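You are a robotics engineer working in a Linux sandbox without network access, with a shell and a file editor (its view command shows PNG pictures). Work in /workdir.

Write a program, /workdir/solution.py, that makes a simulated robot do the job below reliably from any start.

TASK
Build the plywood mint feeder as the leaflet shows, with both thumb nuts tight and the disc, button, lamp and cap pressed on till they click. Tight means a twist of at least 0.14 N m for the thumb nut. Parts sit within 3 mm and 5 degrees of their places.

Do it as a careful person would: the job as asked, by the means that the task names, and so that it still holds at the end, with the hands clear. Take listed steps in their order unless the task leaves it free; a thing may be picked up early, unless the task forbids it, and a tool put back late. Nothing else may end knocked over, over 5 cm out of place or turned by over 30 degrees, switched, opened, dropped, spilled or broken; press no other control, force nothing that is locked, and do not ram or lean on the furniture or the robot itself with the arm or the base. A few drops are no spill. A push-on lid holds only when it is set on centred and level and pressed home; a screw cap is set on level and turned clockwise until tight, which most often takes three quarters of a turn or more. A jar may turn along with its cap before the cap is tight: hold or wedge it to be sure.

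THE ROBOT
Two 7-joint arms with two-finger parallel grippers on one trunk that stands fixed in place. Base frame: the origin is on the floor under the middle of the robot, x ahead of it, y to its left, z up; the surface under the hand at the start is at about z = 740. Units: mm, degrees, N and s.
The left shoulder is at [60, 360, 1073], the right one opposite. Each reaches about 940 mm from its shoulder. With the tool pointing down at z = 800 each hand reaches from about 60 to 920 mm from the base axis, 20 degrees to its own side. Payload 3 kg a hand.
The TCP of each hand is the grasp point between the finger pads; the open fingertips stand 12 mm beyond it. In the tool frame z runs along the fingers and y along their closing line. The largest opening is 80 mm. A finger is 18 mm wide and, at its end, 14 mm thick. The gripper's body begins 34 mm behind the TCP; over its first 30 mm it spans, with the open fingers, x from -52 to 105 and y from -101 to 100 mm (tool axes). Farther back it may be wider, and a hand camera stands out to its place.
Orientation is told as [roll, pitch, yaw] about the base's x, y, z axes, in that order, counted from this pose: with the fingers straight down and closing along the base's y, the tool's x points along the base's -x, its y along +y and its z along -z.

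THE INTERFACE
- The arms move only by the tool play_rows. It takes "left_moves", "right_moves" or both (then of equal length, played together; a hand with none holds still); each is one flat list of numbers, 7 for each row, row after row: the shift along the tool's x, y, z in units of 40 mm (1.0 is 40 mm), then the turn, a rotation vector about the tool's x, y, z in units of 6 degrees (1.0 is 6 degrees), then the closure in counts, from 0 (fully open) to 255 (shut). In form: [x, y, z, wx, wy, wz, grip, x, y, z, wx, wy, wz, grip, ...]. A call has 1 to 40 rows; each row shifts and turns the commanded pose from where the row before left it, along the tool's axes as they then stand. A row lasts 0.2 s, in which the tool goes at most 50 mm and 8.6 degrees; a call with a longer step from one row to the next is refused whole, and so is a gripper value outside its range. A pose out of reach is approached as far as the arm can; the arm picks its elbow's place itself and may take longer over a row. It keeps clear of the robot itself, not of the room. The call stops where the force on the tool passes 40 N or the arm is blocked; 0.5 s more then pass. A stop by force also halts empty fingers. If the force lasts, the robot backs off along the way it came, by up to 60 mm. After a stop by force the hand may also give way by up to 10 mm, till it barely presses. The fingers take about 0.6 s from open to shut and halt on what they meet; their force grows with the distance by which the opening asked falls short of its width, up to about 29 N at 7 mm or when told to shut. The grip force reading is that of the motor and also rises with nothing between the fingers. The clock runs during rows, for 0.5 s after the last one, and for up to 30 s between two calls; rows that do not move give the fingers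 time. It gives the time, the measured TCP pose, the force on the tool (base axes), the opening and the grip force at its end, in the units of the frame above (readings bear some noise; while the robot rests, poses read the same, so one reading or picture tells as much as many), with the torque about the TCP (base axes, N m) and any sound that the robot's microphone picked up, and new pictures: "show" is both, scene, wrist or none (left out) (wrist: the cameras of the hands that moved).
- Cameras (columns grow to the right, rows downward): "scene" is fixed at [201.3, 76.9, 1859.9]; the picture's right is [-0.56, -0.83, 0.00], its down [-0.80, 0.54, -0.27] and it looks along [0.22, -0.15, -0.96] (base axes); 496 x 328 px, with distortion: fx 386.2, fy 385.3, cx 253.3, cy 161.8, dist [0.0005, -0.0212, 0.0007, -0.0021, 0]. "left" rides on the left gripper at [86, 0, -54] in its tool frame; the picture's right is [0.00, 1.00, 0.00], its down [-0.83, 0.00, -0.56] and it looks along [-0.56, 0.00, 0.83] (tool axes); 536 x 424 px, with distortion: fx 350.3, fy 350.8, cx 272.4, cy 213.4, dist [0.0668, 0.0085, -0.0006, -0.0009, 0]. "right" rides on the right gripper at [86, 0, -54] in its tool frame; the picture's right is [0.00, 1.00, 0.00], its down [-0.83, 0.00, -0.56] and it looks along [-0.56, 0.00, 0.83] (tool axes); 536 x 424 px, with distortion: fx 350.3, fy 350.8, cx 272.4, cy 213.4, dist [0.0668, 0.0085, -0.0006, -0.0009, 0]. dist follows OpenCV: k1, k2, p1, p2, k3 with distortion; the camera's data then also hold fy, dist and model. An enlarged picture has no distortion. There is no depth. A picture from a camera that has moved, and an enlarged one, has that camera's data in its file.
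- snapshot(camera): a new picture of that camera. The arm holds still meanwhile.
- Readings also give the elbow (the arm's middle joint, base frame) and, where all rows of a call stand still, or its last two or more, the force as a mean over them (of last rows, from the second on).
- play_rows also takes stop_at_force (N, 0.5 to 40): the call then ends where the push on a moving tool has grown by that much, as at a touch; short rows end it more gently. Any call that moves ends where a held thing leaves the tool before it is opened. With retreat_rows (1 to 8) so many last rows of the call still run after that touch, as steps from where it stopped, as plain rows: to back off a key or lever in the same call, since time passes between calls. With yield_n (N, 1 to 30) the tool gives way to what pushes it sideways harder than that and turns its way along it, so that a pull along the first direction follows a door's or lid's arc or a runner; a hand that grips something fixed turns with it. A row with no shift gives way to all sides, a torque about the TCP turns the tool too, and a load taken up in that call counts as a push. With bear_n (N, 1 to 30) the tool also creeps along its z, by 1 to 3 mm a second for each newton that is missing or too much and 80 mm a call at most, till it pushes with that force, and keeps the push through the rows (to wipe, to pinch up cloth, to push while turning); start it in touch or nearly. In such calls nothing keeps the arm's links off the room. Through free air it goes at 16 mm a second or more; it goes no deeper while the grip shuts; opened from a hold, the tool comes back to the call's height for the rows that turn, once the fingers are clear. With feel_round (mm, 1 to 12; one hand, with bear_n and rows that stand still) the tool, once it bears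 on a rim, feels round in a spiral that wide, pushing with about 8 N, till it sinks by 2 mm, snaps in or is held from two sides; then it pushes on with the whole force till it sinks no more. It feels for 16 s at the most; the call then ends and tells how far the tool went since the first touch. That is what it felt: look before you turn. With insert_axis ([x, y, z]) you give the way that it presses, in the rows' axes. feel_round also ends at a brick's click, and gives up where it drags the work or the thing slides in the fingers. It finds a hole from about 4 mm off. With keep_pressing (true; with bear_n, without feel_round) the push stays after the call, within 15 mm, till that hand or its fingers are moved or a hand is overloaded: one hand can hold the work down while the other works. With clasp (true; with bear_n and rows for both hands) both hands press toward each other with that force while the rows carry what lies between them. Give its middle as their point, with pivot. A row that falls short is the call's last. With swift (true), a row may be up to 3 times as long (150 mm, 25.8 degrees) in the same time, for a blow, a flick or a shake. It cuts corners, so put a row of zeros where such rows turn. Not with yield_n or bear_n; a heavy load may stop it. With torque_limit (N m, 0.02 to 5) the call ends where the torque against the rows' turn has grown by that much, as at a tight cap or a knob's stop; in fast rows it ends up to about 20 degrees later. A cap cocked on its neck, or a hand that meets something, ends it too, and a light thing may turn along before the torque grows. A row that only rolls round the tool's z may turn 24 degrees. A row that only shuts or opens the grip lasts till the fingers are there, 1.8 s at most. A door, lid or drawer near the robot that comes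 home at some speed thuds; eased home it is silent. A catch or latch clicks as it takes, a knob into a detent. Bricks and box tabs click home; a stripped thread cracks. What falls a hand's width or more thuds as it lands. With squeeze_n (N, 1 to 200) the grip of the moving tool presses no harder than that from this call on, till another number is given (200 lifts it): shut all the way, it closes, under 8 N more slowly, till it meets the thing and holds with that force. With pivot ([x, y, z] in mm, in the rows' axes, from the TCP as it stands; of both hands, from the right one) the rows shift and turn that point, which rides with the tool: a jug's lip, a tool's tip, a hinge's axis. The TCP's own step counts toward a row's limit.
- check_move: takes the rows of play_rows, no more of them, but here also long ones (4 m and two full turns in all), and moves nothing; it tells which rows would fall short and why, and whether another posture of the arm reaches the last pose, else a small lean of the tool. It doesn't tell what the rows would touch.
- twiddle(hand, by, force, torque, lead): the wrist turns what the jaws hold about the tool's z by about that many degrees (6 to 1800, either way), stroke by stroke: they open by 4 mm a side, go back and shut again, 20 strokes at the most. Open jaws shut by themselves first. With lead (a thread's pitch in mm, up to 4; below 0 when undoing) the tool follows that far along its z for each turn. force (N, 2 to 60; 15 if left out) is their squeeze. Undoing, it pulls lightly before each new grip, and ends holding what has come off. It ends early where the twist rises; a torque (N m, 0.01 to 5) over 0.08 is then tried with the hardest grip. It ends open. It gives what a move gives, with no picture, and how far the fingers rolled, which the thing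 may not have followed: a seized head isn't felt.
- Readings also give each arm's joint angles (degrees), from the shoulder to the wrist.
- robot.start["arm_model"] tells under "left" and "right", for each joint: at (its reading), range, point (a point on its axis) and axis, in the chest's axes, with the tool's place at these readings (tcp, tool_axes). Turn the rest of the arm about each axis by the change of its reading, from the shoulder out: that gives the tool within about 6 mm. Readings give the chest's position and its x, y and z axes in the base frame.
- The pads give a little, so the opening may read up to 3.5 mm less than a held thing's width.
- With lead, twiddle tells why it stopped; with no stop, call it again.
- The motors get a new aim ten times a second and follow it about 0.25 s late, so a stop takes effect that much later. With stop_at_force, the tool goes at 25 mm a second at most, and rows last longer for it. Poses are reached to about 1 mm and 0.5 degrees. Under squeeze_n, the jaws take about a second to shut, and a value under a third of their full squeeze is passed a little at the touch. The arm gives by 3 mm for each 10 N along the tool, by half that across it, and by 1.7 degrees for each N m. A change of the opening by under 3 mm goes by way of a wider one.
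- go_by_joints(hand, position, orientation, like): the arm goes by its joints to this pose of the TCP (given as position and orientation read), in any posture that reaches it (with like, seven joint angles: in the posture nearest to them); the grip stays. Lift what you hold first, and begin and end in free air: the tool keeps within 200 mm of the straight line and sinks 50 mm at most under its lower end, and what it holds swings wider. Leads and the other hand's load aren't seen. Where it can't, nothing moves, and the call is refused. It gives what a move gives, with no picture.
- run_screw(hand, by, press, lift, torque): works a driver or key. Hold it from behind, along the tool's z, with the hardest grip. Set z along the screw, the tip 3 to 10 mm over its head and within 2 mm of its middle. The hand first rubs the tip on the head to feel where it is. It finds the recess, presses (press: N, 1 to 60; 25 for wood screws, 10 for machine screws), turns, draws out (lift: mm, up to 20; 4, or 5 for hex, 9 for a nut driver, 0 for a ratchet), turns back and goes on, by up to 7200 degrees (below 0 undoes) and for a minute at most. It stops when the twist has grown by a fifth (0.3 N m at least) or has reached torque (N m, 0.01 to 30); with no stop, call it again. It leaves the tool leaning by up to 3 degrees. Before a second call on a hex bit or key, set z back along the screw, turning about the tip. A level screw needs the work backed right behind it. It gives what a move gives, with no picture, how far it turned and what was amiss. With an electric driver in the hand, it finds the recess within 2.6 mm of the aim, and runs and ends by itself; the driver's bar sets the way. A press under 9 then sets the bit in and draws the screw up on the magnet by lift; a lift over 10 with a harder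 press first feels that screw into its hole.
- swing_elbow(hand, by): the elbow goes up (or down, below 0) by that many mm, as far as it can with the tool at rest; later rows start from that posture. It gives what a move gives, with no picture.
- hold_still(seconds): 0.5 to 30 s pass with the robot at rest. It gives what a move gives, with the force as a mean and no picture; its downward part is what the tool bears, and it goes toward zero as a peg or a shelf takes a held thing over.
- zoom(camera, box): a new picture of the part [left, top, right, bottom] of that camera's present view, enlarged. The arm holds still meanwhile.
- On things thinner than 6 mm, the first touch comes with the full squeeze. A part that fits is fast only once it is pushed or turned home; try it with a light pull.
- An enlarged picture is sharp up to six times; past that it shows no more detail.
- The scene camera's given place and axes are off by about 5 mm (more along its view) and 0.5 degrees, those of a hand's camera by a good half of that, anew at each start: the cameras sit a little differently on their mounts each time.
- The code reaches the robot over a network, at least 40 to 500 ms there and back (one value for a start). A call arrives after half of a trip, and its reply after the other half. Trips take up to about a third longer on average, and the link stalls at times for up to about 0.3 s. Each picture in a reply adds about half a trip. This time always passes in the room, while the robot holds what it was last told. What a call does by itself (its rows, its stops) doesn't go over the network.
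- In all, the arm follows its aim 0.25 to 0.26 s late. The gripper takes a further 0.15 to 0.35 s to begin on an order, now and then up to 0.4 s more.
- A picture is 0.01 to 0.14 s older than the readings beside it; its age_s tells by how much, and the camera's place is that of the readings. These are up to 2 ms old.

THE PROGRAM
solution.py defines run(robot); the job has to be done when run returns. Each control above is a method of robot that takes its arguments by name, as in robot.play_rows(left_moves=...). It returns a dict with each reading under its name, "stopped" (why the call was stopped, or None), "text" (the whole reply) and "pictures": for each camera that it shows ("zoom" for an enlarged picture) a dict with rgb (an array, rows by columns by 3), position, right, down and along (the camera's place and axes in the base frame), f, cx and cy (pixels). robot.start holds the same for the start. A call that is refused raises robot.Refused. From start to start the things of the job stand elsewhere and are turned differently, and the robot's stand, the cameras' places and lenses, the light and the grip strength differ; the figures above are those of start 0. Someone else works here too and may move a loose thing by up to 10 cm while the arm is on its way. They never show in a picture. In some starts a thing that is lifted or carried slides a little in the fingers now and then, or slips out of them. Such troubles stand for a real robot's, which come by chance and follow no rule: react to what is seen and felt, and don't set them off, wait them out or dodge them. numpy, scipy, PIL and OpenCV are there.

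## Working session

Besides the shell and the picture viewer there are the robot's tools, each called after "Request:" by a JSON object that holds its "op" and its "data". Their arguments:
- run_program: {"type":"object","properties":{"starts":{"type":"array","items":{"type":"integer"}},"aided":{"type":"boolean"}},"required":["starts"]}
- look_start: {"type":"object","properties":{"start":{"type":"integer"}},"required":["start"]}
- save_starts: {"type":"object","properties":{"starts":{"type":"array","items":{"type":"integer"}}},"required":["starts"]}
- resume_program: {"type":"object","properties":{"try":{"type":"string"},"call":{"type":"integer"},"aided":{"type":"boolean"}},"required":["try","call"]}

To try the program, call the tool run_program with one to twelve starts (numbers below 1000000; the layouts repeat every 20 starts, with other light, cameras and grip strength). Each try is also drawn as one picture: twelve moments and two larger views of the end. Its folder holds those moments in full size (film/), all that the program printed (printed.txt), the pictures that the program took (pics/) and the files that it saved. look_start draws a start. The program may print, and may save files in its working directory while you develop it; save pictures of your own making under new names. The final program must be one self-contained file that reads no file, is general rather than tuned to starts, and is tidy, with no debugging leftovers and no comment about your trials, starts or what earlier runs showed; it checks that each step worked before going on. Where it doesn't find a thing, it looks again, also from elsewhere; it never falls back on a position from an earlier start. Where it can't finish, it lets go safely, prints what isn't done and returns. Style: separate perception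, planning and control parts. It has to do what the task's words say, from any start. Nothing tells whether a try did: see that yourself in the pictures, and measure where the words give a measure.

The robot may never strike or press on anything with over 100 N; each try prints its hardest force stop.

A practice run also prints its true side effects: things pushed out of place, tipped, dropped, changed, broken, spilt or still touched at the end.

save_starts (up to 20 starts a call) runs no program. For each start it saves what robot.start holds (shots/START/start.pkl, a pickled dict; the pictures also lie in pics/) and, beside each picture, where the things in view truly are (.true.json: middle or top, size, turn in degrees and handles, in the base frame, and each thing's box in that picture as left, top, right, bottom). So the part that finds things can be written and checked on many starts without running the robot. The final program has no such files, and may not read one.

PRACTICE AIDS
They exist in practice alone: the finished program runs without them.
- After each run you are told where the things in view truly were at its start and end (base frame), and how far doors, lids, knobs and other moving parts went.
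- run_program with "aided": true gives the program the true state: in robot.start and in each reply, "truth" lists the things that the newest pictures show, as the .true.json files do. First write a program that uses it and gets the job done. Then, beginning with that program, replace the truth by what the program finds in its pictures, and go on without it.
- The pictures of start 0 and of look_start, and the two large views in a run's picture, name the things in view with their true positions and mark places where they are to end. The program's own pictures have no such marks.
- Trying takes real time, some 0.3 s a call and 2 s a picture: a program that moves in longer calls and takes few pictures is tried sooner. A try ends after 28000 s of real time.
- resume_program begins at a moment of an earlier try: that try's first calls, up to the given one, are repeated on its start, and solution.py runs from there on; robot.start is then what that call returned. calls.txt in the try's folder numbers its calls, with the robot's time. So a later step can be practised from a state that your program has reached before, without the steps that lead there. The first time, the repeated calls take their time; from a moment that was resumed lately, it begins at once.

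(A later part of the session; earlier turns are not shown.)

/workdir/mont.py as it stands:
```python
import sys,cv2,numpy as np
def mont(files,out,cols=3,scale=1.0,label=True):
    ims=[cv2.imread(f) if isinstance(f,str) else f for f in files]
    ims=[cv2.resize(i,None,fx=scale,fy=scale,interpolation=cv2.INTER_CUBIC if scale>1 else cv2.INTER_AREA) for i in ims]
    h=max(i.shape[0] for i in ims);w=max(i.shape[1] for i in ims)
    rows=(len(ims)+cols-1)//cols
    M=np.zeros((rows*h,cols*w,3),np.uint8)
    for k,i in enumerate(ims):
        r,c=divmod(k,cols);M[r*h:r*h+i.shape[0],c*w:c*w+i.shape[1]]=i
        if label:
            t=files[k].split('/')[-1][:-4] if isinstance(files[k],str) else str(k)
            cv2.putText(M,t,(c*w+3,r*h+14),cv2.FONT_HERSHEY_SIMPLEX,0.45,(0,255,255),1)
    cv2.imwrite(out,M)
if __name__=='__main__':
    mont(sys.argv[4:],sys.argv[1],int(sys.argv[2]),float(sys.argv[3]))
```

```bash
cd /workdir; d=runs/005_start0; grep go $d/printed.txt | cut -c1-150; python3 mont.py v/a.png 3 1.15 $d/{base,deck,bridge}_?.png;python3 mont.py v/b.png 3 1.1 $d/{servo,button,tube,nut}_?.png;python3 mont.py v/c.png 4 0.9 $d/{spacer,cap,lamp,holder,dish}_?.png; python3 mont.py v/d.png 3 1.1 $d/{disc,board,battery,plate}_?.png; python3 mont.py v/e.png 4 0.93 $d/{brace,wall}_?.png
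```

```text
left go [ 450.  450. 1100.] [0. 0. 0.] -> [ 449.5  448.7 1098.5] [-0.2, -0.1, 0.0] F [0.2, 0.4, 0.4] w 79.9 None t 2.2
right go [520.1 -39.  917.1] [ 0. 34.  0.] -> [519.3 -40.1 916.1] [0.2, 33.9, 0.3] F [-0.2, -0.3, -0.6] w 79.6 None t 5.0
right go [392.7 -39.  898.1] [  0. -10.   0.] -> [393.8 -38.  899. ] [0.0, -9.9, -0.2] F [-0.1, 0.0, -0.1] w 79.6 None t 7.9
right go [ 480.  -126.3  898.1] [  0. -10.  90.] -> [ 479.8 -127.   898.7] [0.0, -10.2, 90.2] F [0.4, -0.5, 0.4] w 79.6 None t 11.4
right go [ 425.1 -290.   937.1] [ 0. 34.  0.] -> [ 424.1 -288.3  938.2] [-0.1, 34.0, -0.5] F [-0.4, 0.7, 0.4] w 79.6 None t 14.8
right go [ 297.7 -290.   918.1] [  0. -10.   0.] -> [ 316.8 -289.9  920.6] [-0.3, -3.6, 0.3] F [-0.1, 0.4, 0.1] w 79.6 None t 18.9
right go [ 385.  -377.3  918.1] [  0. -10.  90.] -> [ 384.5 -378.   918.2] [0.1, -10.1, 90.1] F [-0.1, 0.1, 0.1] w 79.6 None t 22.4
right go [372.2 -40.  892.1] [ 0. 34.  0.] -> [372.8 -40.  892.4] [-0.5, 33.9, -0.5] F [0.4, -0.4, -0.5] w 79.6 None t 25.9
right go [265.6 -40.  881.6] [  0. -10.   0.] -> [265.9 -39.9 882.1] [0.6, -9.9, -0.2] F [0.1, -0.9, -0.3] w 79.6 None t 28.6
right go [ 332.  -106.4  881.6] [  0. -10.  90.] -> [ 331.5 -106.2  881.2] [-0.1, -10.1, 90.2] F [0.4, 0.5, 0.0] w 79.6 None t 31.9
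right go [ 495.2 -451.   902.1] [ 0. 34.  0.] -> [ 495.5 -451.4  903.6] [-0.3, 34.2, -0.6] F [0.1, 0.8, 0.7] w 79.6 None t 35.4
right go [ 388.6 -451.   891.6] [  0. -10.   0.] -> [ 388.9 -451.9  890.2] [0.1, -10.3, 0.1] F [0.4, 0.2, -0.4] w 79.6 None t 37.5
right go [ 455.  -517.4  891.6] [  0. -10.  90.] -> [ 455.6 -516.8  892.5] [0.3, -9.9, 90.1] F [0.2, 0.6, 0.3] w 79.6 None t 40.8
right go [ 672.2 -434.   892.1] [ 0. 34.  0.] -> [ 671.1 -434.3  892.9] [-0.4, 33.9, -0.2] F [0.2, -0.8, -0.8] w 79.6 None t 44.4
right go [ 565.6 -434.   881.6] [  0. -10.   0.] -> [ 566.1 -434.1  881. ] [0.3, -10.2, 0.2] F [0.1, -0.5, -1.0] w 79.6 None t 46.7
right go [ 632.  -500.4  881.6] [  0. -10.  90.] -> [ 631.5 -501.   881.4] [0.2, -10.2, 89.8] F [0.5, -0.6, -0.5] w 79.6 None t 50.0
right go [ 668.1 -367.   947.1] [ 0. 34.  0.] -> [ 666.8 -366.9  947.1] [-0.6, 33.9, -0.3] F [-0.4, -0.5, -0.3] w 79.6 None t 53.5
right go [ 540.7 -367.   928.1] [  0. -10.   0.] -> [ 541.7 -367.6  927.7] [0.5, -10.3, 0.1] F [-0.9, 0.2, 0.0] w 79.6 None t 55.6
right go [ 628.  -454.3  928.1] [  0. -10.  90.] -> [ 627.8 -454.7  927.8] [0.5, -9.9, 89.6] F [0.3, -0.4, -0.1] w 79.6 None t 58.9
right go [ 630.2 -470.   885.1] [ 0. 34.  0.] -> [ 629.9 -468.   885.8] [-0.1, 33.6, -0.1] F [0.2, 0.4, 0.2] w 79.6 None t 62.4
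right go [ 523.6 -470.   874.6] [  0. -10.   0.] -> [ 524.5 -469.9  874.4] [0.0, -9.9, 0.2] F [0.1, -0.6, 0.0] w 79.6 None t 64.5
right go [ 590.  -536.4  874.6] [  0. -10.  90.] -> [ 589.6 -536.7  875.3] [0.0, -10.0, 90.1] F [-0.5, 0.5, -0.3] w 79.6 None t 67.8
right go [ 689.1 -254.   899.1] [ 0. 34.  0.] -> [ 690.  -254.9  899.4] [-0.1, 34.1, -0.4] F [0.2, -0.5, -0.3] w 79.6 None t 71.3
right go [ 575.7 -254.   885.7] [  0. -10.   0.] -> [ 576.4 -254.1  884.7] [0.1, -10.4, 0.1] F [-0.1, -0.2, 0.5] w 79.6 None t 73.6
right go [670.1 -90.  895.1] [ 0. 34.  0.] -> [670.4 -90.6 894.8] [0.0, 34.1, -0.1] F [0.2, -0.2, -0.5] w 79.6 None t 76.2
right go [556.7 -90.  881.7] [  0. -10.   0.] -> [556.8 -89.9 882.7] [0.1, -10.1, 0.0] F [-0.7, 0.0, -0.8] w 79.6 None t 78.5
right go [ 321.2 -176.   893.1] [ 0. 34.  0.] -> [ 321.1 -176.3  893.6] [0.0, 34.1, -0.1] F [0.2, 0.9, 0.0] w 79.6 None t 80.6
right go [ 214.6 -176.   882.6] [  0. -10.   0.] -> [ 239.3 -175.4  885.7] [0.0, -0.1, 0.3] F [-0.4, 0.3, -0.7] w 79.6 None t 82.6
right go [ 580.1 -310.   927.1] [ 0. 34.  0.] -> [ 579.4 -311.3  923.7] [-0.2, 34.5, -0.4] F [-0.3, -0.5, -0.5] w 79.6 None t 85.3
right go [ 452.7 -310.   908.1] [  0. -10.   0.] -> [ 453.6 -310.1  909.5] [-0.1, -10.2, 0.0] F [0.8, -0.1, 0.0] w 79.6 None t 87.4
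right go [ 450. -450. 1100.] [0. 0. 0.] -> [ 449.7 -450.1 1100. ] [0.3, -0.1, 0.2] F [-0.3, -0.4, -0.7] w 79.6 None t 89.5
left go [664.1  -5.  897.1] [ 0. 34.  0.] -> [658.7   7.3 903.5] [0.3, 33.1, 0.4] F [-1.0, 1.0, 0.0] w 79.9 None t 93.1
left go [550.7  -5.  883.7] [  0. -10.   0.] -> [549.7  -4.5 883.5] [-0.5, -9.7, 0.0] F [-0.6, 0.1, -0.3] w 79.9 None t 95.5
left go [640.1 160.  922.1] [ 0. 34.  0.] -> [640.2 159.5 924.7] [-0.2, 33.7, -0.3] F [-1.5, -0.5, 0.1] w 79.9 None t 97.8
left go [512.7 160.  903.1] [  0. -10.   0.] -> [512.8 160.6 902.8] [0.4, -9.9, 0.1] F [0.0, -0.7, 0.0] w 79.9 None t 99.9
left go [600.  247.3 903.1] [ -0. -10. -90.] -> [599.7 246.4 902.7] [-0.1, -9.9, -90.2] F [-0.3, -0.9, 0.1] w 79.9 None t 103.2
left go [529.1 151.  919.1] [ 0. 34.  0.] -> [529.6 150.7 919.3] [0.1, 33.7, 0.3] F [-0.1, 0.2, 0.2] w 79.9 None t 106.7
left go [401.7 151.  900.1] [  0. -10.   0.] -> [401.3 151.4 900.9] [-0.2, -9.9, 0.1] F [1.1, 0.3, 0.2] w 79.9 None t 108.8
left go [489.  238.3 900.1] [ -0. -10. -90.] -> [489.  237.5 899. ] [-0.3, -9.8, -90.2] F [0.5, 0.0, -0.2] w 79.9 None t 112.1
left go [563.2 308.  886.1] [ 0. 34.  0.] -> [563.8 308.3 887.2] [-0.1, 33.7, 0.4] F [-0.3, -0.1, 1.0] w 79.9 None t 115.6
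left go [456.6 308.  875.6] [  0. -10.   0.] -> [456.2 309.1 875.2] [0.2, -10.0, 0.0] F [0.8, 0.6, 0.5] w 79.9 None t 117.7
left go [523.  374.4 875.6] [ -0. -10. -90.] -> [523.2 373.8 874.7] [-0.4, -10.3, -90.4] F [-0.3, 0.1, 0.4] w 79.9 None t 121.0
left go [500.1 305.  912.1] [ 0. 34.  0.] -> [500.  304.3 913.4] [0.2, 33.6, 0.4] F [-0.6, 0.3, 0.0] w 79.9 None t 124.5
left go [379.7 305.  895.9] [  0. -10.   0.] -> [380.1 304.6 895.1] [-0.1, -9.9, 0.0] F [0.3, -0.2, -0.6] w 79.9 None t 126.6
left go [460.  385.3 895.9] [ -0. -10. -90.] -> [459.3 385.7 896.5] [0.0, -10.0, -90.2] F [-0.5, -0.3, -0.2] w 79.9 None t 129.9
left go [400.1 305.  925.1] [ 0. 34.  0.] -> [400.6 305.8 924.6] [0.1, 33.7, 0.1] F [0.0, -0.4, 0.5] w 79.9 None t 133.4
left go [272.7 305.  906.1] [  0. -10.   0.] -> [311.5 305.  911.8] [-0.1, 3.3, -0.1] F [-0.4, 0.5, -1.2] w 79.9 None t 135.3
left go [360.  392.3 906.1] [ -0. -10. -90.] -> [319.8 320.2 911.3] [-1.8, 1.3, -15.9] F [0.6, 0.4, 0.1] w 79.9 None t 136.8
left go [237.4 305.  878.4] [  0. -25.   0.] -> [319.7 320.1 911.3] [-1.8, 1.4, -15.8] F [1.3, -0.1, -0.3] w 79.9 None t 137.9
left go [410.  150.  977.1] [ 0. 34.  0.] -> [409.3 149.7 976.9] [0.6, 33.9, 0.3] F [-1.0, -1.0, 0.0] w 79.9 None t 139.8
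left go [268.8 150.  952.4] [  0. -10.   0.] -> [269.1 149.4 951.8] [-0.6, -10.3, 0.3] F [0.3, 0.1, 0.1] w 79.9 None t 141.9
left go [370.  251.2 952.4] [ -0. -10. -90.] -> [370.4 250.8 952.3] [-0.5, -10.0, -90.4] F [-0.1, -0.1, 0.2] w 79.9 None t 145.2
left go [370.  300.7 908. ] [  0. -30. -90.] -> [370.  301.9 907.9] [0.2, -29.8, -89.8] F [-0.3, 0.3, -0.8] w 79.9 None t 147.3
```

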